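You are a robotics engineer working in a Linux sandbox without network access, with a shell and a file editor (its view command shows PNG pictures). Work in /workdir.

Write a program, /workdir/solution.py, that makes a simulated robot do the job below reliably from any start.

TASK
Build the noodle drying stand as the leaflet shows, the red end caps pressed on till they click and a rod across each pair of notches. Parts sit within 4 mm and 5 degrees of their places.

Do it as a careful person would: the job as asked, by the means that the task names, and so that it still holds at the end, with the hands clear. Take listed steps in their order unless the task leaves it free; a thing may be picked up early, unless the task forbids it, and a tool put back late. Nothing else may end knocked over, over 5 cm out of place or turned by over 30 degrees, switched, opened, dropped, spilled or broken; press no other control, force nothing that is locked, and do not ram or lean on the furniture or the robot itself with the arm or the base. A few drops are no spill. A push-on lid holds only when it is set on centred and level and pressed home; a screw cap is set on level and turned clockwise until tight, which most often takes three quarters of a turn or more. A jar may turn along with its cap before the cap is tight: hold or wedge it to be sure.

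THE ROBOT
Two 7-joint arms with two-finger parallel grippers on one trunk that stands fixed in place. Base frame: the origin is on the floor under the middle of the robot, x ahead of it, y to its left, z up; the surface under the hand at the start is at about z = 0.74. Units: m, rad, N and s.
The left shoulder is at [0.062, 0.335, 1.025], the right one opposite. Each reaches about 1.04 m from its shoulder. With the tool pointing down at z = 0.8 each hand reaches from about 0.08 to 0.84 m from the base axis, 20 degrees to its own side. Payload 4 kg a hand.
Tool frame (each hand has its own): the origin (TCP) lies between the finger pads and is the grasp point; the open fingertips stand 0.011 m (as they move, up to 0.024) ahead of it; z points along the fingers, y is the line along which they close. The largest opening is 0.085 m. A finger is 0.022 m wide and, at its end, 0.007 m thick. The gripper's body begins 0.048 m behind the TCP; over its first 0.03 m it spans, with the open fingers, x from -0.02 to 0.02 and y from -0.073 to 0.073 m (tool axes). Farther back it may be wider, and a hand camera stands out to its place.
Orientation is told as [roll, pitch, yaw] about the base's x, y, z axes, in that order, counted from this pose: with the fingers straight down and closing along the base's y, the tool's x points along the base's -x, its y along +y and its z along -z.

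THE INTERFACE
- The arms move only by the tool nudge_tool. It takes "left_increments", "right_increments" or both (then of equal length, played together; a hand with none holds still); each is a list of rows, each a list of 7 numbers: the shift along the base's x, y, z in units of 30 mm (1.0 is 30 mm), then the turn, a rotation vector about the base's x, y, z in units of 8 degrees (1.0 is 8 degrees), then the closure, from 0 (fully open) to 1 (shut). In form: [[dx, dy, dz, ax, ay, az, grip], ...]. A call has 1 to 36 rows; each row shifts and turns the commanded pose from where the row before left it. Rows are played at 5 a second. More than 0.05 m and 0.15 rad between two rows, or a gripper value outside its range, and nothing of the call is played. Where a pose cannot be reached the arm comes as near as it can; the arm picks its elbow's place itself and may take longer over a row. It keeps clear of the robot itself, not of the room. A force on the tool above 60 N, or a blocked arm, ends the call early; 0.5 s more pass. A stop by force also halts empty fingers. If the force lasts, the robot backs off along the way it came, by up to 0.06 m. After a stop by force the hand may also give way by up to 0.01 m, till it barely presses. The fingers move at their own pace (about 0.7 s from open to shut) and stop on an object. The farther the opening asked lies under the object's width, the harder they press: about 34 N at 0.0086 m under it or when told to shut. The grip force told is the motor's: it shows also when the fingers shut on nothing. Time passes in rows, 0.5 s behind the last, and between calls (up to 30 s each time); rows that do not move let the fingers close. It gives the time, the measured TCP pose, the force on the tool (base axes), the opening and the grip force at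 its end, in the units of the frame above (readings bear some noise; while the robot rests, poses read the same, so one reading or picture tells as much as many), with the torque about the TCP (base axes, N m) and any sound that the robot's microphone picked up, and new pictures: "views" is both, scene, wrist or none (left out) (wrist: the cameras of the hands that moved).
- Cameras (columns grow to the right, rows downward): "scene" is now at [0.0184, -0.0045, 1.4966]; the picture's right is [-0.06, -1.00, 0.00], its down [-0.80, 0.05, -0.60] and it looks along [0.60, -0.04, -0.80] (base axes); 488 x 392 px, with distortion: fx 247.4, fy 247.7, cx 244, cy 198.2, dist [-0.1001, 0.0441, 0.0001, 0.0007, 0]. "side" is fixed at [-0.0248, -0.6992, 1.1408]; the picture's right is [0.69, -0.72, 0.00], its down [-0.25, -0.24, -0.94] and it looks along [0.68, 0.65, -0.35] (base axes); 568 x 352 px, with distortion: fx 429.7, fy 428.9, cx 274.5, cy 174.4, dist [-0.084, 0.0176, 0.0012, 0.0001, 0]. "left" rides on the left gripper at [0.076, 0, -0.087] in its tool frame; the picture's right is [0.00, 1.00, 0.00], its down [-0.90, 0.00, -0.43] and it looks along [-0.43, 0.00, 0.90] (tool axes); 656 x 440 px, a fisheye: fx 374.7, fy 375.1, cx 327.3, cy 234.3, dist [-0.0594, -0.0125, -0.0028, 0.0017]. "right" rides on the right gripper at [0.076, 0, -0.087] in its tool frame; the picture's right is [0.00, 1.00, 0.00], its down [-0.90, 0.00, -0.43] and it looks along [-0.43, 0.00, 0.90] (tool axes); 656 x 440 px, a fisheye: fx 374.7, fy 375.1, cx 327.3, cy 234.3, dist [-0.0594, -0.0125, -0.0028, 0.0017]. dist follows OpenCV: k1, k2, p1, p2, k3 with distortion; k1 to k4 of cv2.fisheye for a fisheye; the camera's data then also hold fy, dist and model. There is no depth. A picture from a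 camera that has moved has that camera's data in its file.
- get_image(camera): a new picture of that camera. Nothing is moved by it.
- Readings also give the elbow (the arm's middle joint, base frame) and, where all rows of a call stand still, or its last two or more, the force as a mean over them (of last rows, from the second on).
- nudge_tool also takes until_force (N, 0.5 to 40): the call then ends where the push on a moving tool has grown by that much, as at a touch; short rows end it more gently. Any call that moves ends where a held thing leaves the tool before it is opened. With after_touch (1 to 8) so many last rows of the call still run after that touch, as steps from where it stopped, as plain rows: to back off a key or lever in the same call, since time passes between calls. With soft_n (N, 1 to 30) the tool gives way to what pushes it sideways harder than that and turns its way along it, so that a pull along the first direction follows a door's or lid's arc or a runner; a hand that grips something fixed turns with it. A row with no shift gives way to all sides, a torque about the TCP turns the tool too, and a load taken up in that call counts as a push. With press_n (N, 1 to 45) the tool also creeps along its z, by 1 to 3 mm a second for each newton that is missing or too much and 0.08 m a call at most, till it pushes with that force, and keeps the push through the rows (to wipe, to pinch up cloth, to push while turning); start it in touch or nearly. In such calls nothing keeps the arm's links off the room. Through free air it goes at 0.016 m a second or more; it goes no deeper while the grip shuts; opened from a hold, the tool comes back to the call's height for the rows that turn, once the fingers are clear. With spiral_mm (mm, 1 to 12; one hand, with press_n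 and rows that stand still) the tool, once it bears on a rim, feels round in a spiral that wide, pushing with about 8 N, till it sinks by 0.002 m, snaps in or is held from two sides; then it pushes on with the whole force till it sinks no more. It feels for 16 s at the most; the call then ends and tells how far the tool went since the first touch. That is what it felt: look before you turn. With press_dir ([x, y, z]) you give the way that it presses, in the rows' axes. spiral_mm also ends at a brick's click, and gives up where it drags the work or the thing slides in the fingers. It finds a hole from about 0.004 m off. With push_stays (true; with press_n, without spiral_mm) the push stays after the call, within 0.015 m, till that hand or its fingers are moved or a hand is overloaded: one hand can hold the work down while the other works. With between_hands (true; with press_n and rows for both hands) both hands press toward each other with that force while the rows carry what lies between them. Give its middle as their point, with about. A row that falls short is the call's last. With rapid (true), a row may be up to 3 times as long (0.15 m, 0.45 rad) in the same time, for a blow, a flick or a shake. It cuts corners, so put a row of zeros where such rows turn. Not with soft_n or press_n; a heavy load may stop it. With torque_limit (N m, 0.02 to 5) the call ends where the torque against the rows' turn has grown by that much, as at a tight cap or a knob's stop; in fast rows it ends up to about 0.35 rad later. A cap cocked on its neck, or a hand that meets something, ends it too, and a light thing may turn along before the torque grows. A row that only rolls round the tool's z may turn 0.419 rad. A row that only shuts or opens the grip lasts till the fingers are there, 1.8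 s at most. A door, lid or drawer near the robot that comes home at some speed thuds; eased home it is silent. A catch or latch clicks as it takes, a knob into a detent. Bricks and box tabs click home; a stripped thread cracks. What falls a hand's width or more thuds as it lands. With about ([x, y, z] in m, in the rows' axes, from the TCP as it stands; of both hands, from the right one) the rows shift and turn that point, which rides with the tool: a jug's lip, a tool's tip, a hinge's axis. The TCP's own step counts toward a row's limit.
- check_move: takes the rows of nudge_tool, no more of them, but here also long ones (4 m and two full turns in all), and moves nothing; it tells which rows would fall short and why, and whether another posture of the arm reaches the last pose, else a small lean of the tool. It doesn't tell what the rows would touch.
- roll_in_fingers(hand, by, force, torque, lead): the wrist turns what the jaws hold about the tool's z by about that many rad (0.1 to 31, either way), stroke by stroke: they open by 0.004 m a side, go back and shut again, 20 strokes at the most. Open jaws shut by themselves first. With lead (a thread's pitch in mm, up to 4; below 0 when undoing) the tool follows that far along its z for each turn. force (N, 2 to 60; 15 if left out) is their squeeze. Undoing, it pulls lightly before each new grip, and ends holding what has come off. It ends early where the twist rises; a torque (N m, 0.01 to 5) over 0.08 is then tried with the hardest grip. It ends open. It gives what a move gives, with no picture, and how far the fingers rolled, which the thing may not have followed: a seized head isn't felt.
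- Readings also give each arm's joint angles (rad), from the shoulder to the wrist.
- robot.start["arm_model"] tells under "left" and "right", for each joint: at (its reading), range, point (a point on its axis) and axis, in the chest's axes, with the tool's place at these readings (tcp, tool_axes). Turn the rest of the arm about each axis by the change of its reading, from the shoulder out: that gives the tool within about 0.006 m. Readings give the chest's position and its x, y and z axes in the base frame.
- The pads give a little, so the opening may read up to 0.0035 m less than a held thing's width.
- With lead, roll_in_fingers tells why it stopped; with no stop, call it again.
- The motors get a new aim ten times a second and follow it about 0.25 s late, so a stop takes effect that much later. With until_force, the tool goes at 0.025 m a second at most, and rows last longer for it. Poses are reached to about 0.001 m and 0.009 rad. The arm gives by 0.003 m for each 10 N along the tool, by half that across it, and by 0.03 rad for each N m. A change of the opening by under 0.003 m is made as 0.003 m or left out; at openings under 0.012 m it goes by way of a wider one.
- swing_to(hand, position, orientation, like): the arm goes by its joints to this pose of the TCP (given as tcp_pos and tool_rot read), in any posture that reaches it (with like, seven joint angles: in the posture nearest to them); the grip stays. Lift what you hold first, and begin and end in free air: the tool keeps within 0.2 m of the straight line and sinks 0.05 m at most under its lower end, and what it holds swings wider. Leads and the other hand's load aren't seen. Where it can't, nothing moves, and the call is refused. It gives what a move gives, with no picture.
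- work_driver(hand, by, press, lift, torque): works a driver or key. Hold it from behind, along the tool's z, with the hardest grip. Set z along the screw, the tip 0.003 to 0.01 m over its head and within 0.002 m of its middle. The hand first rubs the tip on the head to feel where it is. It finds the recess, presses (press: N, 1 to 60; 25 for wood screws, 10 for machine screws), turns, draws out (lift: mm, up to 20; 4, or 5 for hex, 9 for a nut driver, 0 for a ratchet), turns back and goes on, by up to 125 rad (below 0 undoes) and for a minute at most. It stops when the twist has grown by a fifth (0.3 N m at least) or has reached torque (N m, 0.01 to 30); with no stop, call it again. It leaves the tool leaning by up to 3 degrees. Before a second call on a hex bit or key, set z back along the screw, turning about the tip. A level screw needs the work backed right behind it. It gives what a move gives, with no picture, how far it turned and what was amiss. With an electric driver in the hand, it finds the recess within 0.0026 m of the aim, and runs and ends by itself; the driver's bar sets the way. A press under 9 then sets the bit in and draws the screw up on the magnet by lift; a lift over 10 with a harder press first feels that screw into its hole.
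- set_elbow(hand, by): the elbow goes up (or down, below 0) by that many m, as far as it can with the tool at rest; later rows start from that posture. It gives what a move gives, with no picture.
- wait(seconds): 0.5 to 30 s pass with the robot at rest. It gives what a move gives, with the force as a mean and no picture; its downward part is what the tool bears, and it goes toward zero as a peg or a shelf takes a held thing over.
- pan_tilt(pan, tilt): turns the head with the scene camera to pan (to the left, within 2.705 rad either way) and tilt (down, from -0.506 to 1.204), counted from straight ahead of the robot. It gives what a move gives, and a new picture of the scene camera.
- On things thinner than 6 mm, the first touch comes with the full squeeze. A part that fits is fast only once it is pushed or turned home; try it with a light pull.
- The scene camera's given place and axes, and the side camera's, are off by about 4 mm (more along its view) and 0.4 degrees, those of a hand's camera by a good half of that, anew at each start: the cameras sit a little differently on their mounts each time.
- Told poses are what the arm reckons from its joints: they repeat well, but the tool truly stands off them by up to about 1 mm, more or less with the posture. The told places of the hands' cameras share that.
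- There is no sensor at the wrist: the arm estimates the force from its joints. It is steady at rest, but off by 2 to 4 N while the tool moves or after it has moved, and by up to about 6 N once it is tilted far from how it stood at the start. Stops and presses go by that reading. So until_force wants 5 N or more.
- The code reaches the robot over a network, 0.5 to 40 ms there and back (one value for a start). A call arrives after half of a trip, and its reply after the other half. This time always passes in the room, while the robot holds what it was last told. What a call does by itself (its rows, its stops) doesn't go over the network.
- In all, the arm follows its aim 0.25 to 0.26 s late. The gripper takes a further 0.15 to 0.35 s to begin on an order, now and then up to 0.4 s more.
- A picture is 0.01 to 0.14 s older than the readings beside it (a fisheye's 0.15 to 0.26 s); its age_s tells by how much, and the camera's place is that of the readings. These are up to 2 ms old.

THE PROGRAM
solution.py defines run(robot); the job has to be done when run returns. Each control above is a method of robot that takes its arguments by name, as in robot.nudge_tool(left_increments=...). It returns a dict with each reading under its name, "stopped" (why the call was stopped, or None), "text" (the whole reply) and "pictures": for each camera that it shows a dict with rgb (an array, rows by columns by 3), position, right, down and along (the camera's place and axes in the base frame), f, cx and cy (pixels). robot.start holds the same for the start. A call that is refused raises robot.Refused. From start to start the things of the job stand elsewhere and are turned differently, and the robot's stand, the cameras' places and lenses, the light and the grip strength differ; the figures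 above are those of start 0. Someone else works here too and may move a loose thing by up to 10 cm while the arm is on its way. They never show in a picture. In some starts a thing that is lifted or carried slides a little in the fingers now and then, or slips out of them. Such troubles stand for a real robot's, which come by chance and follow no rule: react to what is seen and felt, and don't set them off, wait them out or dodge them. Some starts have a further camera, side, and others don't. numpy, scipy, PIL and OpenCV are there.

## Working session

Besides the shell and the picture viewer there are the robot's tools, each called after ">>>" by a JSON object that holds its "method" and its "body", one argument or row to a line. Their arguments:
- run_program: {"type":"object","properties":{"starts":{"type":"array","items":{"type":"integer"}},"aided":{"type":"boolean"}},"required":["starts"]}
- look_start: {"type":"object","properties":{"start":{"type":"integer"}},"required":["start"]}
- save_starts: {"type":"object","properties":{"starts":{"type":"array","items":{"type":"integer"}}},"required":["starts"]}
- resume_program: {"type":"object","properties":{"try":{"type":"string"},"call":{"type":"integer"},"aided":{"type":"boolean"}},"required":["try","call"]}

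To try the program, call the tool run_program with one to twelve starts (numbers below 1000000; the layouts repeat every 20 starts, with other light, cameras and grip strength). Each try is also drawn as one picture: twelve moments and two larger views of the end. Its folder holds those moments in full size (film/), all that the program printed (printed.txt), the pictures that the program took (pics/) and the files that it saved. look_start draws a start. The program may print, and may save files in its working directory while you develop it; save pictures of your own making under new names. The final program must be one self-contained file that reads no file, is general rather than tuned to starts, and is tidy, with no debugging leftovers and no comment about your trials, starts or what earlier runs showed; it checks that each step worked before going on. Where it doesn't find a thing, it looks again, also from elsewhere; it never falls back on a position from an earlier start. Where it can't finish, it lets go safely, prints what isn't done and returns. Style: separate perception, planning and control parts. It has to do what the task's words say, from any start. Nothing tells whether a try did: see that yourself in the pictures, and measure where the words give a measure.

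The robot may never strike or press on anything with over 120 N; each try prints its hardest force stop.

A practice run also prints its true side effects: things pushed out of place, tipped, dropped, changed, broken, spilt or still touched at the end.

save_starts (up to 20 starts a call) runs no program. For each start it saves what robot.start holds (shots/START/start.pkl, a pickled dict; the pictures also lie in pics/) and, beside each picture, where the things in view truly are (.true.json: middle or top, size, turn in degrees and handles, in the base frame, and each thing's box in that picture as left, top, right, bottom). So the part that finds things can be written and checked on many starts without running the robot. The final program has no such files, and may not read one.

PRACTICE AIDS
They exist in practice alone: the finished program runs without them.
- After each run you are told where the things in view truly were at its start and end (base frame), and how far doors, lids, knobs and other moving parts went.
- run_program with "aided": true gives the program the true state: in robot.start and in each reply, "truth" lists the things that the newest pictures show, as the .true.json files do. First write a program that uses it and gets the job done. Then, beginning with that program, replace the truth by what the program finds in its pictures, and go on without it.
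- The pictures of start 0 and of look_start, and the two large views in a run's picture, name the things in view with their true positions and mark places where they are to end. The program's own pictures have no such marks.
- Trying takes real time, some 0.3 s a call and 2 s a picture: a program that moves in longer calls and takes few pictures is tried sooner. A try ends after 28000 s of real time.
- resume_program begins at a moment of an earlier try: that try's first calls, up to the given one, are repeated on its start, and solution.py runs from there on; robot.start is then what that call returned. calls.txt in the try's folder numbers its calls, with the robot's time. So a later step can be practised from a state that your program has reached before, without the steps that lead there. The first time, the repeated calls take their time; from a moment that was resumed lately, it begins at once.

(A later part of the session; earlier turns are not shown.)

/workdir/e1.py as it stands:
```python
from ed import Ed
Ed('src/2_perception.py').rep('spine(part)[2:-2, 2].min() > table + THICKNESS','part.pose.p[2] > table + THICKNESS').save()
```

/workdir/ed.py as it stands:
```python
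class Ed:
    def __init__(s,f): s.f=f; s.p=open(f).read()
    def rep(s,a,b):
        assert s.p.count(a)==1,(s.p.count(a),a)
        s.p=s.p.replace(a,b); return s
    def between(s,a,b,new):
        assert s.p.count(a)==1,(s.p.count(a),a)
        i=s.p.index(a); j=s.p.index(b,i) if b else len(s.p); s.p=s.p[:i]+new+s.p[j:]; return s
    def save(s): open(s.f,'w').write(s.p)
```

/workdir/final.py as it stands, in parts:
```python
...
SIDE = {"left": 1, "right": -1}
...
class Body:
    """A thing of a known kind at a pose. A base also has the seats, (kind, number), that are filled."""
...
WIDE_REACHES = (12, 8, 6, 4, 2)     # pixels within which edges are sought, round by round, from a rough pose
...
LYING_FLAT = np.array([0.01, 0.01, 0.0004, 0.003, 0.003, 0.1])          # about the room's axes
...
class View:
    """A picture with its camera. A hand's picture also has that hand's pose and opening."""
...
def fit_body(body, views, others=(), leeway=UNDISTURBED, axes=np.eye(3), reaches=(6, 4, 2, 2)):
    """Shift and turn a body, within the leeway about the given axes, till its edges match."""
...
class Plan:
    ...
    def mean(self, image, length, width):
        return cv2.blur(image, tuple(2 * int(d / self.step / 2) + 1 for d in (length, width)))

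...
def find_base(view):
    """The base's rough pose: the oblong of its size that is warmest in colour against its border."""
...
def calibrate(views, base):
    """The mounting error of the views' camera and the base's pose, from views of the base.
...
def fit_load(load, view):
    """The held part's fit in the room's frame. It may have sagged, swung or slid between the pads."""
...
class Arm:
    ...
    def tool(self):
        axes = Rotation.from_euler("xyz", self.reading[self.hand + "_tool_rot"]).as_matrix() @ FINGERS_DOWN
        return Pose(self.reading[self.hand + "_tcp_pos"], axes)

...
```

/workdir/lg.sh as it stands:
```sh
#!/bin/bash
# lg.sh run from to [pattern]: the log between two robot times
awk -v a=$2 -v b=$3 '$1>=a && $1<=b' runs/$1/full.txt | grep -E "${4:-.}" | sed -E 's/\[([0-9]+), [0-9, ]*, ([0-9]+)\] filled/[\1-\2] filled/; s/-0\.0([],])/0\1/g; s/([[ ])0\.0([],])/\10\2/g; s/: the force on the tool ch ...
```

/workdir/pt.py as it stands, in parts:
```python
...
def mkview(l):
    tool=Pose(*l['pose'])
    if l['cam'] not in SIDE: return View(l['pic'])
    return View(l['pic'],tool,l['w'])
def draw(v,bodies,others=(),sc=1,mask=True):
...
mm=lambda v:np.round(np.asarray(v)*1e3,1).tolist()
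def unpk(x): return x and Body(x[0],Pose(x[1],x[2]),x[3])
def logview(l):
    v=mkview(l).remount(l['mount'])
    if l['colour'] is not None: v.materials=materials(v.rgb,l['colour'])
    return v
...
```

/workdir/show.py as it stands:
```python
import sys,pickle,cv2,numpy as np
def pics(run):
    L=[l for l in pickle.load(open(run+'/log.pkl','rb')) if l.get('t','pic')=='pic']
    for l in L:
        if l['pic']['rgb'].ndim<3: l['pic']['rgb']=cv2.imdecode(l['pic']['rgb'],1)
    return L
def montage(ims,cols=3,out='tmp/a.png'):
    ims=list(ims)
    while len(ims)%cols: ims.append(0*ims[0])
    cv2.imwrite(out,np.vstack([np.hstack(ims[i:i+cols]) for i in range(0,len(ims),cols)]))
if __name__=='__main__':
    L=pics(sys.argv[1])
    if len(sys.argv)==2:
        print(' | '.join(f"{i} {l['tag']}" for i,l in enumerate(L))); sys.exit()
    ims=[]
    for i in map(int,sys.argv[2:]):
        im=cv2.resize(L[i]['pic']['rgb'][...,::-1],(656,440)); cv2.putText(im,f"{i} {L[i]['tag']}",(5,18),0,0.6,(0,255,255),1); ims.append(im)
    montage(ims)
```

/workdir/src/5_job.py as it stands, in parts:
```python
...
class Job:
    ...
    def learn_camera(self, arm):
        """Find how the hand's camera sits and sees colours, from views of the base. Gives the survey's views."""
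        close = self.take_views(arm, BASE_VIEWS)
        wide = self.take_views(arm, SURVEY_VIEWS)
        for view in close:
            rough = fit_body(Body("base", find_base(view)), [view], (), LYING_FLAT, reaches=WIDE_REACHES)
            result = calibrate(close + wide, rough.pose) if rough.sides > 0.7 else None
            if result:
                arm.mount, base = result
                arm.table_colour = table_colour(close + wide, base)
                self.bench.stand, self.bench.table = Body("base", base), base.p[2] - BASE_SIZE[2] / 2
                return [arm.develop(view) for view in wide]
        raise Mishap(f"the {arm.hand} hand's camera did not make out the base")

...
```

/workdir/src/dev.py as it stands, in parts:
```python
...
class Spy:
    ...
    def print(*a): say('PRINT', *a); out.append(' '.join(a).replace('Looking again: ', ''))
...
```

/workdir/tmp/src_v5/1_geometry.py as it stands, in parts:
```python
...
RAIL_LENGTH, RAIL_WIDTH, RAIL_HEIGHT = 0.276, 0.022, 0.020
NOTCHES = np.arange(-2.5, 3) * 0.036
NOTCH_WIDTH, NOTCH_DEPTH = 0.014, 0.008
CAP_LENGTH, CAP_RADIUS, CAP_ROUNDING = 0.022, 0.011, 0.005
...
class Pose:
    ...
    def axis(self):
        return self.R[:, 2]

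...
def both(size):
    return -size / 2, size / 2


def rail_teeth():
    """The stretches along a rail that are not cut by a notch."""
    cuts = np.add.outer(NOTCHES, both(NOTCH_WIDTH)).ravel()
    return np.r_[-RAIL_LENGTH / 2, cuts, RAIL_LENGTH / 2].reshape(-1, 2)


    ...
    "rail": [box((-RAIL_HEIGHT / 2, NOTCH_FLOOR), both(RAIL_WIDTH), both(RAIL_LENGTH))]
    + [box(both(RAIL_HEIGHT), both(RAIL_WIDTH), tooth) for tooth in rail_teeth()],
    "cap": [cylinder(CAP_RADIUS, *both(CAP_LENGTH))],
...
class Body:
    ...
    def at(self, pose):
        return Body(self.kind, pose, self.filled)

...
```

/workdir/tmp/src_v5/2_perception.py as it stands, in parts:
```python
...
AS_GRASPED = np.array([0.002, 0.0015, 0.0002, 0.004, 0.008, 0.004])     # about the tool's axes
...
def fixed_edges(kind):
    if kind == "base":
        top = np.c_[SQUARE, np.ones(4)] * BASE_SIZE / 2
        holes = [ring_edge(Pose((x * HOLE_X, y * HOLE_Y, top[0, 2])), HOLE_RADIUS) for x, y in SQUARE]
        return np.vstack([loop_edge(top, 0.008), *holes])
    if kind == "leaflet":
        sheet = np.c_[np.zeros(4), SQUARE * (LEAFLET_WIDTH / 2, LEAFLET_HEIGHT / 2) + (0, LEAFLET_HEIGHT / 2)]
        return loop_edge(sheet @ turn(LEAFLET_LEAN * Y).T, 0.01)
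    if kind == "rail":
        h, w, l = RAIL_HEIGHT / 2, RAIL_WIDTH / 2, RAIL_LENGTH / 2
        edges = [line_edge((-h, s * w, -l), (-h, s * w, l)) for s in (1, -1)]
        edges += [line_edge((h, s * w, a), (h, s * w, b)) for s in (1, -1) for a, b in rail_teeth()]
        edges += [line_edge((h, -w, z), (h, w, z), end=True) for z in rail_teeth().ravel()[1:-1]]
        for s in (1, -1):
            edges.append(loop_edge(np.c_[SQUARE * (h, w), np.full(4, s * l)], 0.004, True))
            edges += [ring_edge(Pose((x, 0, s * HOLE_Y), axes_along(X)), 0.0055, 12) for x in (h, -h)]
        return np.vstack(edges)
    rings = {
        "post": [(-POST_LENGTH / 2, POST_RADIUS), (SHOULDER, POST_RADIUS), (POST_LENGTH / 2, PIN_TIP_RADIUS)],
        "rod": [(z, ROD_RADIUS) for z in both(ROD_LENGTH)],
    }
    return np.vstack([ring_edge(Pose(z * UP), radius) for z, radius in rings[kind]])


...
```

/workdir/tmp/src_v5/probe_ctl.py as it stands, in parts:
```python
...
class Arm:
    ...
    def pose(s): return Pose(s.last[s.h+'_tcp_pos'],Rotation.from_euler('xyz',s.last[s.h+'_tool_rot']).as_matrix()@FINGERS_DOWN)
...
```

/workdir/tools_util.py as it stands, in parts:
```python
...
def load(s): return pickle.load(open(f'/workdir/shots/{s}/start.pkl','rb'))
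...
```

View /workdir/tmp/a.png

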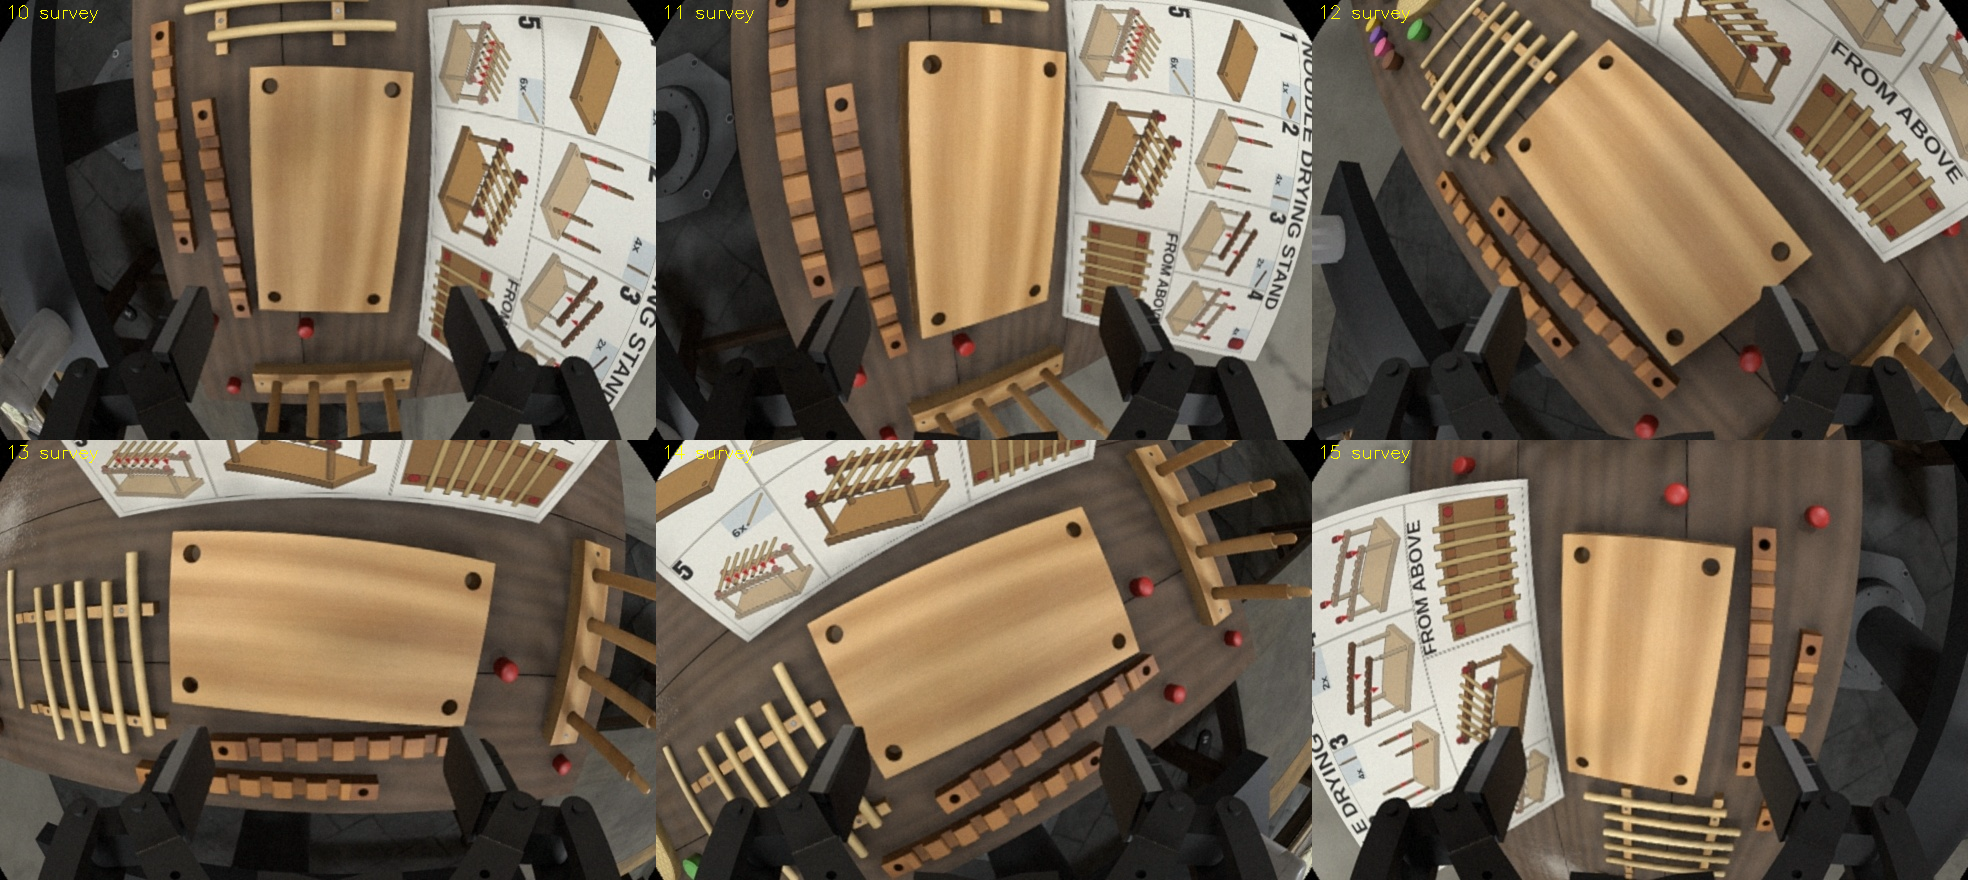

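```bash
cd /workdir && python - <<'E'
from ed import Ed
Ed('src/5_job.py').rep('''            rough = fit_body(Body("base", find_base(view)), [view], (), LYING_FLAT, reaches=WIDE_REACHES)
            result = calibrate(close + wide, rough.pose) if rough.sides > 0.7 else None
''','''            result = calibrate(close + wide, find_base(view))
''').save()
E
grep -h CAM runs/034_start620/full.txt runs/024_start521/full.txt runs/033_start612/full.txt; grep -c pan_tilt runs/0{24,25,33,34}_*/full.txt | cut -d: -f2 | sort | uniq -c; ls runs/034_start620/pics | head -8
cat > t19.py <<'E'
exec(open('pt.py').read()); import json
for r in sys.argv[1:]:
    f=sorted(glob.glob(r+'/pics/*scene.png'))[-1]; d=json.load(open(f[:-4]+'.json')); d['rgb']=cv2.imread(f)[...,::-1]; v=View(d)
    fit=fit_body(Body("base", find_base(v)), [v], (), LYING_FLAT + [0, 0, 0.01, 0, 0, 0]); L=pics(r); t=np.array([t for t in L[0]['truth'] if t['name']=='wooden base'][0]['centre']); o=[]
    for h in SIDE:
        V=[mkview(l) for l in L[:20] if l['cam']==h]
        for i,w in enumerate(V[:5]):
            c=calibrate(V,find_base(w))
            if c: break
        o+=[i,*mm(c[1].p-t),*mm(c[0][:3])]
    print(r[-3:],round(fit.sides,2),*mm(fit.pose.p-t),*o)
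E
ls -d runs/033_* runs/034_* runs/025_* runs/024_* | xargs -P 8 -n 3 python t19.py > tmp/o19.txt; python -c "
import numpy as np; np.set_printoptions(suppress=True,linewidth=200,precision=2); a=np.loadtxt('tmp/o19.txt')[:,1:]; print(len(a)); print(a.min(0)); print(a.max(0)); print(a.std(0))"
```

```text
  39.0 c24 CAM [0.4, 1.0, -0.2, -2.9, 8.6, -5.4] terr [-1.0, 1.4, -0.2] tilt 0
 249.7 c166 CAM [0.4, 0.8, -7.4, -0.5, -3.1, 1.9] terr [-0.2, 0.5, -0.2] tilt 0
  37.8 c23 CAM [0.7, -0.0, -1.7, -1.0, 2.6, -0.1] terr [0.3, 0.2, 0.0] tilt 0
  70.4 c44 CAM [-1.5, 1.8, 6.9, -0.4, 3.0, 0.9] terr [-0.0, 0.3, -0.1] tilt 0
  37.8 c23 CAM [1.8, 0.9, -2.8, -0.8, 1.9, -2.3] terr [0.1, 0.1, -0.3] tilt 0
  71.4 c44 CAM [-1.5, -0.1, -5.9, -5.3, 3.0, -4.5] terr [-0.2, 0.2, -0.3] tilt 0
     48 1
000_left.json
000_left.png
000_right.json
000_right.png
000_scene.json
000_scene.png
000_side.json
000_side.png
48
[  0.88 -10.4   -7.6   -5.7    0.    -1.6   -1.4   -0.6   -3.    -2.4   -5.3    0.    -1.5   -1.3   -0.6   -2.5   -3.1   -7.1 ]
[ 0.99  8.4  11.2  13.3   1.    1.3   1.5  -0.    4.7   3.9   3.6   0.    0.5   1.1   0.1   2.9   3.6   6.9 ]
[0.02 4.17 4.71 4.09 0.14 0.48 0.66 0.14 1.44 1.27 2.   0.   0.43 0.63 0.14 1.28 1.43 2.94]
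```

```bash
cd /workdir && grep -B34 -A3 "does not go" runs/034_start618/full.txt | grep -v refit | cut -c1-150; echo; grep -B13 -A5 "has shifted" runs/034_start657/full.txt | cut -c1-170
```

```text
 211.5 c128   look 43 hover rail0 right
 211.5 c128   load 0.98 0.72 n97 [-0.3, -0.3, -0.1] rot 0.1 terr [0.0, 2.1, -0.3] tilt 0 0.2s
 211.5 c128   lined up at [0.498, -0.135, 0.923] lean [-0.49, -0.01] yaw -1.5
 214.3 c130     right 15 [0.4981, -0.1345, 0.9559] F [-1.0, -2.7, -0.6] w 0.022 stopped in row 6 (right hand): the force on the tool changed by as muc
 214.3 c130   lower False off [0.1, 0.6, 32.8]
 216.4 c133   look 44 hover rail0 right
 216.4 c133   load 0.98 0.69 n97 [-0.0, -0.3, 0.0] rot -0.3 terr [-0.4, 2.5, -0.1] tilt 0 0.2s
 217.7 c135   look 45 hover rail0 right
 217.7 c135   load 0.98 0.69 n97 [0.0, 0.3, 0.0] rot 0.0 terr [-0.3, 1.5, 0.3] tilt 0 0.2s
 217.7 c135   lined up at [0.498, -0.136, 0.923] lean [-0.48, -0.01] yaw -1.5
 220.5 c137     right 15 [0.4988, -0.1366, 0.9565] F [-0.9, -1.4, -1.2] w 0.022 stopped in row 6 (right hand): the force on the tool changed by as muc
 220.5 c137   lower False off [0.7, -0.4, 33.4]
 222.6 c140   look 46 hover rail0 right
 222.6 c140   load 0.98 0.69 n97 [0.0, 0.0, -0.1] rot -0.5 terr [0.1, 1.7, 0.3] tilt 0 0.2s
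 223.9 c142   look 47 hover rail0 right
 223.9 c142   load 0.98 0.71 n97 [0.0, -0.3, 0.2] rot 0.1 terr [0.1, 2.2, -0.3] tilt 1 0.2s
 223.9 c142   lined up at [0.498, -0.136, 0.924] lean [-0.47, -0.01] yaw -1.5
 226.8 c144     right 15 [0.4984, -0.1362, 0.9565] F [-1.9, -2.5, 0.2] w 0.022 stopped in row 6 (right hand): the force on the tool changed by as muc 
 226.8 c144   lower False off [0.3, 0.2, 32.9]
 228.8 c147   look 48 hover rail0 right
 228.8 c147   load 0.98 0.71 n97 [-0.3, 0.4, -0.1] rot -0.4 terr [-0.3, 2.4, -0.4] tilt 1 0.2s
 230.2 c149   look 49 hover rail0 right
 230.2 c149   load 0.98 0.72 n97 [0.3, -0.2, 0.0] rot 0.0 terr [-0.1, 2.0, 0.1] tilt 1 0.2s
 230.2 c149   lined up at [0.498, -0.137, 0.924] lean [-0.46, -0.01] yaw -1.5
 232.9 c151     right 15 [0.4974, -0.1375, 0.9566] F [-0.1, -2.3, 1.0] w 0.022 stopped in row 5 (right hand): the force on the tool changed by as muc 
 232.9 c151   lower False off [-0.6, -0.8, 32.9]
 233.8 c152 PRINT Looking again: a rail does not go into its seat.
 233.8 c152 SETDOWN 1
 242.4 c154     right 21 [0.2617, -0.1529, 0.7688] F [-1.1, -2.8, 0.5] w 0.022  
 253.7 c159   look 50 survey right

 548.0 c323   refit_stand base 0.85 0.68 n749 [-0.3, -0.3, 0.3] rot 0.1 terr [-0.0, -0.5, 0.3] tilt 0
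 548.0 c323   check_seat rod 0.87 0.94 n74 [0.2, -0.1, -0.2] rot 0.3 terr [-0.2, -0.5, -0.0] tilt 90
 548.0 c323   choose 17.1s 4
 548.0 c323 PICK left rod [0.433, 0.07, 0.757] [-1.0, 0.001, -0.0] at [0.445, 0.078, 0.772] lean [-0.5, 0.0] yaw 3.1 out [0.0, 0.024, 0.044] q [0.3, 0.5, -0.2, 1.6, -0.5,
 569.2 c325   look 90 pick rod left
 569.2 c325   grasp rod 0.82 0.79 n83 [-0.7, -0.3, -0.1] rot 0.0 terr [-0.3, -0.4, -0.8] tilt 90
 570.2 c327   look 91 pick rod left
 570.2 c327   grasp rod 0.85 0.73 n81 [0.2, 0.2, 0.0] rot 0.0 terr [-0.1, -0.3, -0.8] tilt 90
 572.8 c328     left 10 [0.4448, 0.0781, 0.7723] F [2.2, -2.8, 0.0] w 0.0253  
 575.5 c330     left 3 [0.4447, 0.0783, 0.781] F [2.1, -1.6, -0.6] w 0.0115  
 580.7 c333   look 92 hover rod1 left
 580.7 c333   load 0.80 0.87 n91 [-17.7, -0.1, 14.9] rot 37.7 terr [-1.5, -0.9, -1.5] tilt 127 2.7s
 580.7 c333   refit_stand base 0.78 0.58 n569 [0.7, -0.6, 0.4] rot 0.1 terr [0.7, -1.1, 0.6] tilt 0
 580.7 c333 PRINT Looking again: a rod has shifted in the fingers.
 585.6 c334     wait 
 585.6 c334 EASE [-29.6, -0.1, 32.2] [-0.791, -0.001, 0.612]
 599.3 c336     left 36 [0.5582, 0.1289, 0.8586] F [1.4, -1.0, -0.1] w 0.0115  
 602.2 c337     left 32 [0.559, 0.1304, 0.8303] F [1.0, -1.3, -1.7] w 0.0115 stopped in row 12 (left hand): the force on the tool changed by as muc 
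 608.8 c338     left 30 [0.5588, 0.1491, 0.7658] F [0.9, -1.5, 1.9] w 0.0115  
```

```bash
cd /workdir && ./lg.sh 034_start618 196 231 'refit|PICK|grasp' | cut -c1-190; grep -h "lower False" runs/0{24,25,32,33,34}_*/full.txt | wc -l; python - <<'E'
import glob,re,collections
C=collections.Counter()
for f in sorted(glob.glob('runs/02[3-5]_*/full.txt')+glob.glob('runs/03[2-4]_*/full.txt')):
    L=open(f).read().split('\n'); out=[]
    for i,l in enumerate(L):
        m=re.search(r'look \d+ hover (\D+)(\d)',l)
        if m: tag=m.group(1); n=m.group(2)
        if '  lower ' in l:
            C[tag,'True' in l]+=1
            if 'False' in l: out.append('%s%s@%s'%(tag,n,l.split()[0]))
    if out: print(f[5:17],*out)
print(C)
E
cat v9.py
```

```text
 199.6 c118   grasp rail 0.98 0.65 n92 [0.2, 1.0, -0.1] rot 0.1 terr [-0.5, 2.0, -0.1] tilt 0
 200.5 c120   grasp rail 0.98 0.73 n92 [0.1, 0, 0.1] rot 0.1 terr [-0.3, 2.0, 0] tilt 0
 210.2 c126   refit_stand base 0.98 0.95 n134 [0.8, 0.2, 0] rot 0.1 terr [-0.6, 0.2, -0.1] tilt 0
 211.5 c128   refit_stand base 0.91 0.81 n91 [-0.4, -0.9, -0.1] rot 0.2 terr [-1.0, -0.7, -0.2] tilt 0
 216.4 c133   refit_stand base 0.98 0.95 n133 [0.3, 0.7, 0] rot 0.1 terr [-0.7, 0, -0.1] tilt 0
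 217.7 c135   refit_stand base 0.92 0.82 n91 [-0.2, -1.2, -0.1] rot 0.2 terr [-0.9, -1.2, -0.3] tilt 0
 222.6 c140   refit_stand base 0.97 0.93 n134 [0.5, 0.7, 0.2] rot 0.1 terr [-0.4, -0.5, 0] tilt 0
 223.9 c142   refit_stand base 0.90 0.76 n93 [-0.5, -0.5, -0.1] rot 0.1 terr [-0.9, -1.1, -0.1] tilt 0
 228.8 c147   refit_stand base 0.95 0.91 n134 [0.4, 1.0, 0.1] rot 0.1 terr [-0.5, -0.1, 0.1] tilt 0
 230.2 c149   refit_stand base 0.92 0.78 n93 [-0.2, -0.9, 0] rot 0.2 terr [-0.8, -1.0, 0] tilt 0
17
023_start100 post1@166.8 post1@190.8
024_start521 post3@197.4
024_start531 post3@268.6 post3@291.3 post3@314.0
025_start523 rod4@737.1 rod4@741.9 rod4@754.5 rod4@764.0
033_start605 post3@196.5
034_start618 rail0@214.3 rail0@220.5 rail0@226.8 rail0@232.9
034_start629 cap3@534.8 cap3@560.2 cap3@584.4 cap3@608.7
Counter({('rod', True): 336, ('post', True): 228, ('cap', True): 224, ('rail', True): 114, ('post', False): 7, ('rod', False): 4, ('rail', False): 4, ('cap', False): 4})
# v9.py run idx...: the held part's fit, zoomed on its far end
exec(open('pt.py').read())
L=pics(sys.argv[1]); ims=[]
for i in map(int,sys.argv[2:]):
    l=L[i]; v=logview(l); b=unpk(l['load']); f=fit_load(b,v); tip=f.pose.map(-LENGTH[b.kind]/2*UP*(b.kind=='post')*0.9)
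    h=36 if b.kind=='post' else 80; sc=320//2//h*1 if b.kind!='post' else 5
    ims.append(cv2.resize(crop(v,[f.body],tip,h,sc+1),(400,400)))
montage(ims,4)
```

```bash
cd /workdir && cat > t20.py <<'E'
import glob,re,numpy as np,collections
R=collections.defaultdict(list)
for f in sorted(glob.glob('runs/02[3-5]_*/full.txt')+glob.glob('runs/03[2-9]_*/full.txt')):
    L=open(f).read().split('\n')
    for i,l in enumerate(L):
        if 'lined up' in l:
            m=re.search(r'look (\d+) hover (\D+)',L[i-3]); a=re.search(r'terr (\[.*?\])',L[i-2]); b=re.search(r'terr (\[.*?\])',L[i-1])
            if m and a and b:
                e=np.array(eval(a[1]))-eval(b[1])
                if abs(e).max()<15: R[m[2]].append((f[5:17],m[1],e.round(1),re.search(r'lean.*',l)[0]))
for k,r in R.items():
    E=np.array([x[2] for x in r]); print(k,len(r),'mean',E.mean(0).round(2),'sd',E.std(0).round(2),'max',abs(E).max(0))
for x in sorted(R['rail'],key=lambda x:-np.hypot(*x[2][:2]))[:10]: print(*x)
E
python t20.py; python - <<'E'
exec(open('/workdir/pt.py').read())
L=pics('runs/034_start618'); l=L[43]; v=logview(l); f=fit_load(unpk(l['load']),v)
cv2.imwrite('tmp/a.png',draw(v,[f.body,unpk(l['bodies'][0])],sc=2,mask=False))
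E
```

```text
post 235 mean [-0.03 -0.27  0.16] sd [0.86 0.72 1.35] max [ 6.2  3.4 10.8]
rail 117 mean [0.32 0.49 0.01] sd [0.65 1.38 0.78] max [2.1 3.7 2. ]
cap 168 mean [-0.08  0.26  0.24] sd [0.7  0.78 0.79] max [2.1 2.9 2.8]
rod 339 mean [ 0.17 -0.38 -0.06] sd [0.75 0.71 1.18] max [4.2 2.9 7.2]
032_start583 72 [ 0.7 -3.7  1.7] lean [0.01, 0.0] yaw 1.6
034_start618 47 [ 1.   3.3 -0.2] lean [-0.47, -0.01] yaw -1.5
034_start618 49 [0.7 3.  0.1] lean [-0.46, -0.01] yaw -1.5
034_start658 43 [1.3 2.7 0.4] lean [-0.5, -0.01] yaw -1.5
034_start618 43 [ 1.   2.8 -0.1] lean [-0.49, -0.01] yaw -1.5
034_start620 113 [-0.2  2.8  1.4] lean [-0.0, 0.01] yaw -1.6
034_start618 45 [0.6 2.7 0.6] lean [-0.48, -0.01] yaw -1.5
032_start586 72 [ 0.4 -2.7  0. ] lean [0.02, 0.01] yaw 1.5
033_start605 45 [0.7 2.5 0.3] lean [-0.0, 0.0] yaw -1.5
033_start612 62 [1.5 2.1 0.1] lean [-0.02, 0.01] yaw -1.7
```

View /workdir/tmp/a.png

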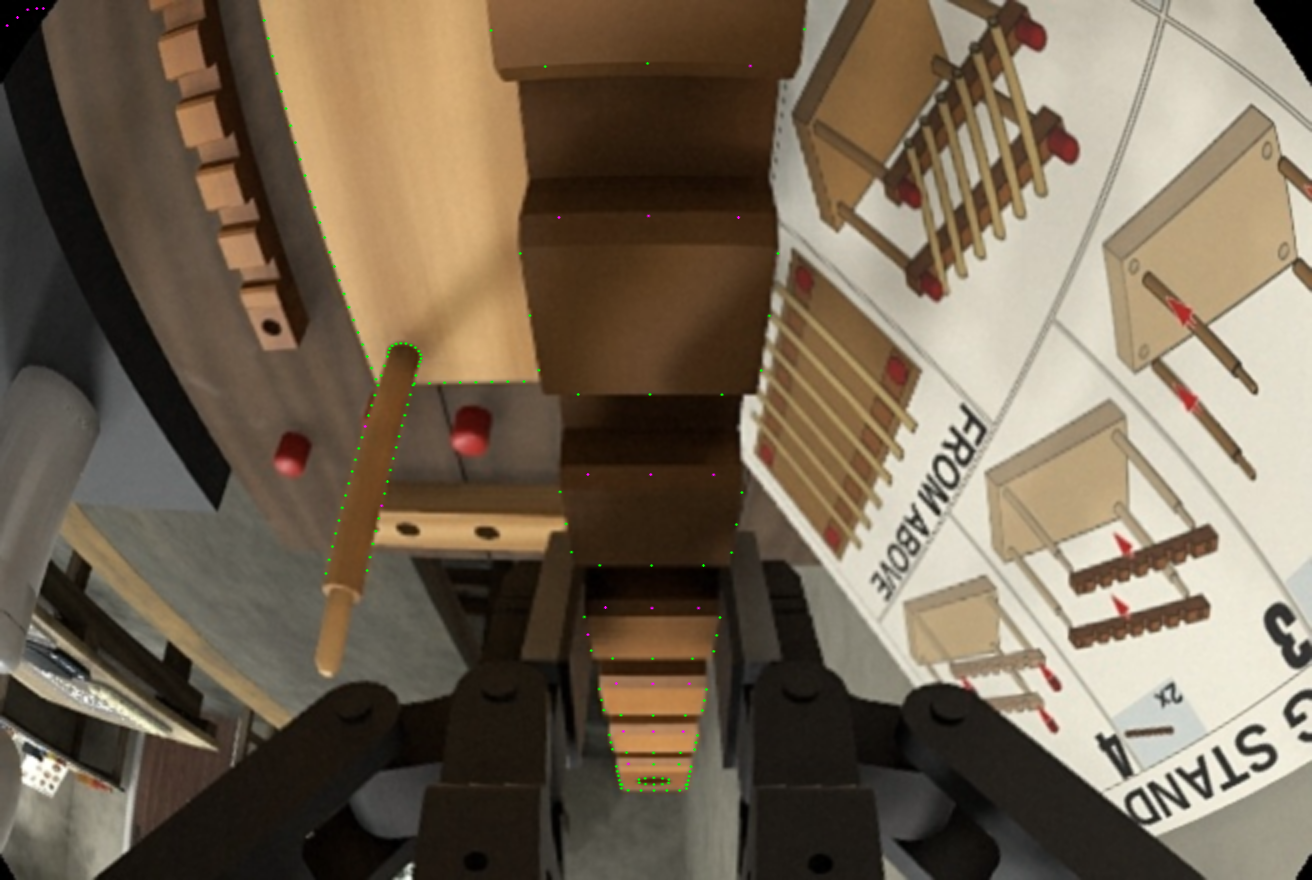

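```bash
cd /workdir && python - <<'E'
from ed import Ed
Ed('src/1_geometry.py').rep("NOTCH_WIDTH, NOTCH_DEPTH = 0.014, 0.008","NOTCH_WIDTH, NOTCH_MOUTH, NOTCH_DEPTH = 0.014, 0.017, 0.008").rep('''def rail_teeth():
    """The stretches along a rail that are not cut by a notch."""
    cuts = np.add.outer(NOTCHES, both(NOTCH_WIDTH)).ravel()''','''def rail_teeth(notch_width):
    """The stretches along a rail that are not cut by a notch."""
    cuts = np.add.outer(NOTCHES, both(notch_width)).ravel()''').rep("for tooth in rail_teeth()]","for tooth in rail_teeth(NOTCH_WIDTH)]").save()
Ed('src/2_perception.py').rep("h, w, l = RAIL_HEIGHT / 2, RAIL_WIDTH / 2, RAIL_LENGTH / 2","h, w, l, teeth = RAIL_HEIGHT / 2, RAIL_WIDTH / 2, RAIL_LENGTH / 2, rail_teeth(NOTCH_MOUTH)").rep("for a, b in rail_teeth()]","for a, b in teeth]").rep("for z in rail_teeth().ravel()","for z in teeth.ravel()").save()
E
cat > t21.py <<'E'
exec(open('pt.py').read())
D=[]
for r in sorted(glob.glob('runs/03[34]_*'))[::2]+['runs/034_start618']:
    L=pics(r)
    for l in L:
        if l['tag']=='pick rail' or l['tag'].startswith('hover rail'):
            T=[t for t in l['truth'] if t['name']=='notched rail']; v=logview(l); t=min(T,key=lambda t:np.linalg.norm(v.tool.p-t['centre']))
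            b=[x for x in l['truth'] if x['name']=='wooden base']
            D.append((l,v,t))
for m in (0.014,0.016,0.017,0.0175,0.018,0.019):
    NOTCH_MOUTH=m; fixed_edges.cache_clear(); o=[[],[]]
    for l,v,t in D:
        if l['tag']=='pick rail':
            b=min([unpk(x) for x in l['bodies'] if x[0]=='rail'],key=lambda b:np.linalg.norm(b.pose.p-t['centre'])); f=fit_body(b,[v])
        else:
            b=unpk(l['load']); f=fit_body(b.at(v.tool@b.pose),[v],(),AS_GRASPED,v.tool.R,(8,6,4,2))
        a=f.pose.axis*np.sign(f.pose.axis@v.tool.R[:,0])
        if f.sides>0.7 and np.linalg.norm(f.pose.p-t['centre'])<0.008: o[l['tag']!='pick rail'].append((f.ends,(f.pose.p-t['centre'])@a*1e3))
    print(m,*['n%d ends %.2f bias %.2f sd %.2f |'%(len(x),*np.mean(x,0),np.std(x,0)[1]) for x in o])
E
python t21.py
```

```text
0.014 n58 ends 0.68 bias 1.14 sd 0.74 | n68 ends 0.65 bias 1.40 sd 0.64 |
0.016 n58 ends 0.73 bias 0.10 sd 0.61 | n68 ends 0.60 bias 0.66 sd 0.80 |
0.017 n58 ends 0.88 bias -0.00 sd 0.58 | n68 ends 0.75 bias 0.37 sd 0.92 |
0.0175 n58 ends 0.82 bias -0.09 sd 0.65 | n68 ends 0.72 bias 0.26 sd 0.90 |
0.018 n58 ends 0.69 bias -0.24 sd 0.78 | n68 ends 0.58 bias 0.13 sd 0.99 |
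0.019 n58 ends 0.59 bias -0.05 sd 0.99 | n67 ends 0.48 bias 0.85 sd 0.89 |
```

```bash
cd /workdir && grep "PRINT\|SETDOWN\|DRAG\|PICK.*cap" runs/034_start629/full.txt | cut -c1-170; ./lg.sh 034_start629 495 545 | cut -c1-150 | grep -v "check_seat"
```

```text
 256.3 c151 PICK right cap [0.568, -0.267, 0.751] [0.0, 0.0, 1.0] at [0.568, -0.271, 0.767] lean [0.25, 0.0] yaw 1.6 out [0.0, -0.0, 0.05] q [0.5, 0.5, -0.2, 1.4, 0.1, 1.
 287.8 c168 PICK right cap [0.457, -0.285, 0.751] [-0.0, -0.0, 1.0] at [0.457, -0.285, 0.772] lean [-0.0, -0.0] yaw 1.6 out [-0.0, 0.0, 0.05] q [0.7, 0.8, 0.5, 0.8, -0.6,
 320.7 c192 PICK right cap [0.395, -0.274, 0.751] [-0.0, -0.0, 1.0] at [0.395, -0.274, 0.768] lean [-0.0, -0.0] yaw -1.6 out [-0.0, 0.0, 0.05] q [1.0, 0.7, 0.5, 1.1, -0.3
 361.6 c219 PICK right cap [0.384, -0.323, 0.751] [0.0, -0.0, 1.0] at [0.39, -0.323, 0.771] lean [0.0, 0.25] yaw -3.1 out [-0.0, -0.0, 0.05] q [0.3, 0.6, -0.1, 1.2, 0.0, 
 378.8 c229 PRINT Looking again: a cap slipped out of the fingers.
 444.8 c259 DRAGGED True
 490.0 c282 PICK right cap [0.494, -0.237, 0.75] [-0.792, -0.611, 0.0] at [0.488, -0.242, 0.768] lean [0.31, -0.4] yaw -2.5 out [0.0, 0.0, 0.05] q [-0.2, 0.4, -0.1, 1.4, 
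 610.5 c329 PRINT Looking again: a cap does not go into its seat.
 610.5 c329 SETDOWN 217
 727.5 c384 PICK right cap [0.495, -0.236, 0.75] [-0.001, 1.0, 0.0] at [0.495, -0.24, 0.767] lean [0.25, 0.0] yaw 1.6 out [0.0, 0.0, 0.05] q [-0.0, 0.4, 0.5, 1.5, -0.2, 1
 751.4 c393 SETDOWN 216
 756.6 c395 PRINT Looking again: a cap slipped out of the fingers.
 838.8 c427 DRAGGED True
 881.7 c451 PICK right cap [0.554, -0.276, 0.75] [-0.044, -0.999, 0.0] at [0.554, -0.281, 0.767] lean [0.25, -0.01] yaw -1.6 out [0.0, 0.0, 0.05] q [-0.2, 0.4, 0.3, 1.2, 
1138.7 c607 PRINT The stand is built.
 499.6 c285   look 87 pick cap right
 499.6 c285   grasp cap 0.86 0.72 n40 [0.1, 0, 0.1] rot 0.3 terr [-98.5, -68.0, -175.5] tilt 0
 500.6 c287   look 88 pick cap right
 500.6 c287   grasp cap 0.81 0.72 n40 [0.1, -0.5, 0.1] rot 0.1 terr [-98.4, -68.5, -175.4] tilt 0
 503.1 c288     right 10 [0.4891, -0.2427, 0.7685] F [0.8, -0.4, -0.6] w 0.0348  
 505.6 c290     right 3 [0.489, -0.2428, 0.7761] F [1.1, 0.6, -1.0] w 0.0217  
 513.0 c293   look 89 hover cap3 right
 513.0 c293   load 0.71 0.67 n40 [-0.5, 0.8, 0] rot 0.0 terr [-121.6, -0.2, 71.7] tilt 0 0.1s
 513.0 c293   refit_stand base 0.93 0.86 n505 [-0.5, -0.7, 0.5] rot 0.3 terr [0, -1.4, -0.3] tilt 0
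 514.4 c295   look 90 hover cap3 right
 514.4 c295   load 0.57 0.63 n40 [0.4, 0.1, 0] rot 0.1 terr [-120.8, -0.9, 24.4] tilt 0 0.6s
 514.4 c295   refit_stand base 0.94 0.76 n508 [-0.7, -0.1, -0.4] rot 0.2 terr [-0.7, -1.5, -0.7] tilt 0
 514.4 c295   lined up at [0.473, -0.188, 0.933] lean [1.06, 0] yaw 1.6
 517.6 c297     right 9 [0.4726, -0.1878, 0.9477] F [2.0, 2.0, -0.1] w 0.0217 stopped in row 6 (right hand)
 534.8 c298     right 3 [0.4726, -0.1865, 0.9474] F [2.3, 0.9, 6.6] w 0.0217  
 534.8 c298   lower False off [-0.2, 1.2, 14.3]
 537.7 c302   look 91 hover cap3 right
 537.7 c302   load 0.76 0.80 n40 [-0.1, -0.1, 0] rot 0.0 terr [-121.1, -0.8, 73.2] tilt 0 0.2s
 537.7 c302   refit_stand base 0.93 0.83 n506 [0.6, 1.3, 0.8] rot 0.3 terr [-0.1, -0.2, 0.1] tilt 0
 539.1 c304   look 92 hover cap3 right
 539.1 c304   load 0.76 0.76 n40 [-0.5, 0, 0.3] rot -5.7 terr [-120.6, 0.8, 25.3] tilt 0 0.1s
 539.1 c304   refit_stand base 0.95 0.81 n504 [-0.3, -1.9, -0.6] rot 0.4 terr [-0.4, -2.1, -0.5] tilt 0
 540.3 c306   look 93 hover cap3 right
 540.3 c306   load 0.81 0.72 n40 [0.1, 0.1, 0] rot 0.0 terr [-120.3, -1.4, 25.5] tilt 0 0.1s
 540.3 c306   refit_stand base 0.95 0.75 n550 [0.3, 1.0, 0.5] rot 0.3 terr [-0.1, -1.0, 0] tilt 0
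 540.3 c306   lined up at [0.473, -0.188, 0.935] lean [0.97, -0.01] yaw 1.6
 543.0 c308     right 9 [0.4737, -0.1879, 0.9497] F [1.6, 0.6, 0.1] w 0.0217 stopped in row 5 (right hand)
```

```bash
cd /workdir && ls && cat mk.sh && wc -l src/*.py && awk 'length>120 {print FILENAME": "FNR": "length}' src/[1-5]_*.py
```

```text
__pycache__
c1.py
camlib.py
d1.py
d2.py
d3.py
d4.py
d5.py
d6.py
d7.py
e1.py
e2.py
ed.py
exp1.py
exp2.py
exp3.py
exp4.py
exp5.py
exp6.py
exp7.py
final.py
ik_test.py
jl.py
lg.sh
lib0.py
m1.py
m2.py
m3.py
m4.py
mk.sh
p0.py
p2.py
p3.py
p4.py
p5.py
p6.py
par.sh
pics
pt.py
runs
shots
show.py
solution.py
src
start0
t1.py
t10.py
t11.py
t12.py
t13.py
t14.py
t15.py
t16.py
t17.py
t18.py
t19.py
t2.py
t20.py
t21.py
t3.py
t4.py
t5.py
t6.py
t7.py
t8.py
t9.py
tmp
tools_util.py
up.py
v1.py
v10.py
v2.py
v3.py
v4.py
v5.py
v6.py
v7.py
v8.py
v9.py
#!/bin/bash
# mk.sh: final program;  mk.sh dev [extra]: with the logging wrapper
cd /workdir; cat src/[1-5]_*.py > final.py; cp final.py solution.py
[ -n "$1" ] && cat src/dev.py $2 >> solution.py
python -m py_compile solution.py; wc -l final.py
   289 src/1_geometry.py
   926 src/2_perception.py
   485 src/3_planning.py
   140 src/4_control.py
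   492 src/5_job.py
    85 src/dev.py
    71 src/probe_ctl.py
    25 src/x_drop.py
    27 src/x_ease.py
     1 src/x_short.py
  2541 total
src/3_planning.py: 17: 121
src/5_job.py: 317: 121
```

```bash
cd /workdir && cat src/4_control.py
```

```text
# =============================================================================
# Control: one arm with its fingers and its camera
# =============================================================================

SHIFT_UNIT, TURN_UNIT, MOST_ROWS = 0.03, np.radians(8), 36
FEELING_STRIDE = (0.003, 0.02)
TOUCH_FORCE, SEEKING_FORCE, LIFT_FORCE = 7.0, 10.0, 25.0
PARKED_JOINTS = [-0.8, 0.55, -0.6, 1.3, 0.3, 1.4, 1.9]


class Mishap(Exception):
    """A step did not go as planned, so that things have to be looked at anew."""


class Arm:
    """Moves one hand, and keeps track of what it holds (load: a body in the tool's frame)."""

    def __init__(self, robot, hand):
        self.robot, self.hand, self.side = robot, hand, SIDE[hand]
        self.chain = Chain(robot.start, hand)
        self.reading = robot.start
        self.opening, self.load, self.clicked = FULL_OPENING, None, False
        self.away = False           # from its home
        self.sure_of_load = True    # whether the load is known to sit in the fingers as noted
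        self.way_back = []          # shifts that lead the hand out from among the things
        self.mount, self.table_colour = np.zeros(6), None
        self.home = Pose((0.50, 0.53 * self.side, 1.10), tool_axes(np.zeros(3), self.side * np.pi / 2))

    @property
    def tool(self):
        axes = Rotation.from_euler("xyz", self.reading[self.hand + "_tool_rot"]).as_matrix() @ FINGERS_DOWN
        return Pose(self.reading[self.hand + "_tcp_pos"], axes)

    @property
    def posture(self):
        return Posture(self.chain, self.tool, self.reading[self.hand + "_joint angles"])

    @property
    def width(self):
        return self.reading[self.hand + "_grip_width"]

    @property
    def twisted(self):
        """Whether the shoulder has wound itself up or flipped over."""
        joints = self.posture.joints
        return joints[1] < 0 or np.abs(joints[[0, 2, 4]]).max() > 2.2

    def bodies(self):
        """The hand and its load, as the other hand has to mind them."""
        bodies = [Body("hand", Pose()), self.load] if self.away else []
        return [body.at(self.tool @ body.pose) for body in bodies if body]

    def note(self, reading):
        self.reading = reading
        self.clicked |= any(line.startswith("heard") and ("snap" in line or "click" in line)
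                            for line in reading["text"].splitlines())
        if self.load and self.width < 0.004:
            kind, self.load = self.load.kind, None
            raise Mishap(f"a {kind} slipped out of the fingers")

    def play(self, poses, **how):
        """Lead the tool through the poses. Tells whether it was stopped on the way."""
        closure = float(np.clip(1 - self.opening / FULL_OPENING, 0, 1))
        steps = [pose_error(a, b) / np.repeat((SHIFT_UNIT, TURN_UNIT), 3) for a, b in zip([self.tool] + poses, poses)]
        rows = [[*map(float, step), closure] for step in steps]
        for i in range(0, len(rows), MOST_ROWS):
            self.note(self.robot.nudge_tool(**{self.hand + "_increments": rows[i:i + MOST_ROWS]}, **how))
            if self.reading["stopped"]:
                return True
        return False

    def move(self, poses):
        """Follow the poses through free air and come to rest at the last."""
        for _ in range(3):
            if self.play(poses + poses[-1:]):
                self.sure_of_load = False
                raise Mishap("the arm was stopped: " + self.reading["stopped"])
            if (pose_gaps(self.tool, poses[-1]) < (0.002, 0.02)).all():
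                return
            poses = sweep(self.tool, poses[-1])
        if (pose_gaps(self.tool, poses[-1]) > (0.005, 0.05)).any():
            raise Mishap("the arm fell short of a pose")

    def go(self, goal):
        self.move(sweep(self.tool, goal))

    def shift(self, vector):
        self.go(self.tool.shifted(vector))

    def feel(self, goal, force=TOUCH_FORCE):
        """Go slowly to the goal, but stop at a touch. Tells how far from it the tool ends."""
        self.play(sweep(self.tool, goal, stride=FEELING_STRIDE), until_force=force)
        return np.linalg.norm(goal.p - self.tool.p)

    def press(self, force, shift=np.zeros(3)):
        """Push down with a force, and meanwhile slide by the shift."""
        way = sweep(self.tool, self.tool.shifted(shift), stride=FEELING_STRIDE)
        self.play([self.tool] * 7 + way, press_n=force, press_dir=[0, 0, -1])

    def seek_hole(self):
        """Push down lightly and feel round in a small spiral till the load sinks."""
        self.play([self.tool] * 3, press_n=SEEKING_FORCE, press_dir=[0, 0, -1], spiral_mm=4)

    def grip(self, opening):
        if opening != self.opening:
            self.opening = opening
            self.play([self.tool] * 2)

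    def back_out(self):
        while self.way_back:
            self.shift(self.way_back.pop(0))

    def let_go(self, way_out):
        opening, self.load, self.way_back = OPENING[self.load.kind], None, [way_out]
        self.grip(opening)
        self.back_out()

    def rest(self, seconds):
        self.note(self.robot.wait(seconds=seconds))

    def unwind(self):
        """Bring the joints into their usual posture at the home pose."""
        angles = Rotation.from_matrix(self.home.R @ FINGERS_DOWN).as_euler("xyz")
        try:
            self.note(self.robot.swing_to(hand=self.hand, position=self.home.p.tolist(),
                                          orientation=angles.tolist(), like=PARKED_JOINTS))
        except self.robot.Refused:
            print(f"The {self.hand} arm keeps its posture.")

    def look(self):
        picture = self.robot.get_image(camera=self.hand)["pictures"][self.hand]
        return self.develop(View(picture, self.tool, self.width))

    def develop(self, view):
        """Give a view what is known of its camera."""
        if self.table_colour is not None:
            view.materials = materials(view.rgb, self.table_colour)
        return view.remount(self.mount)
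```

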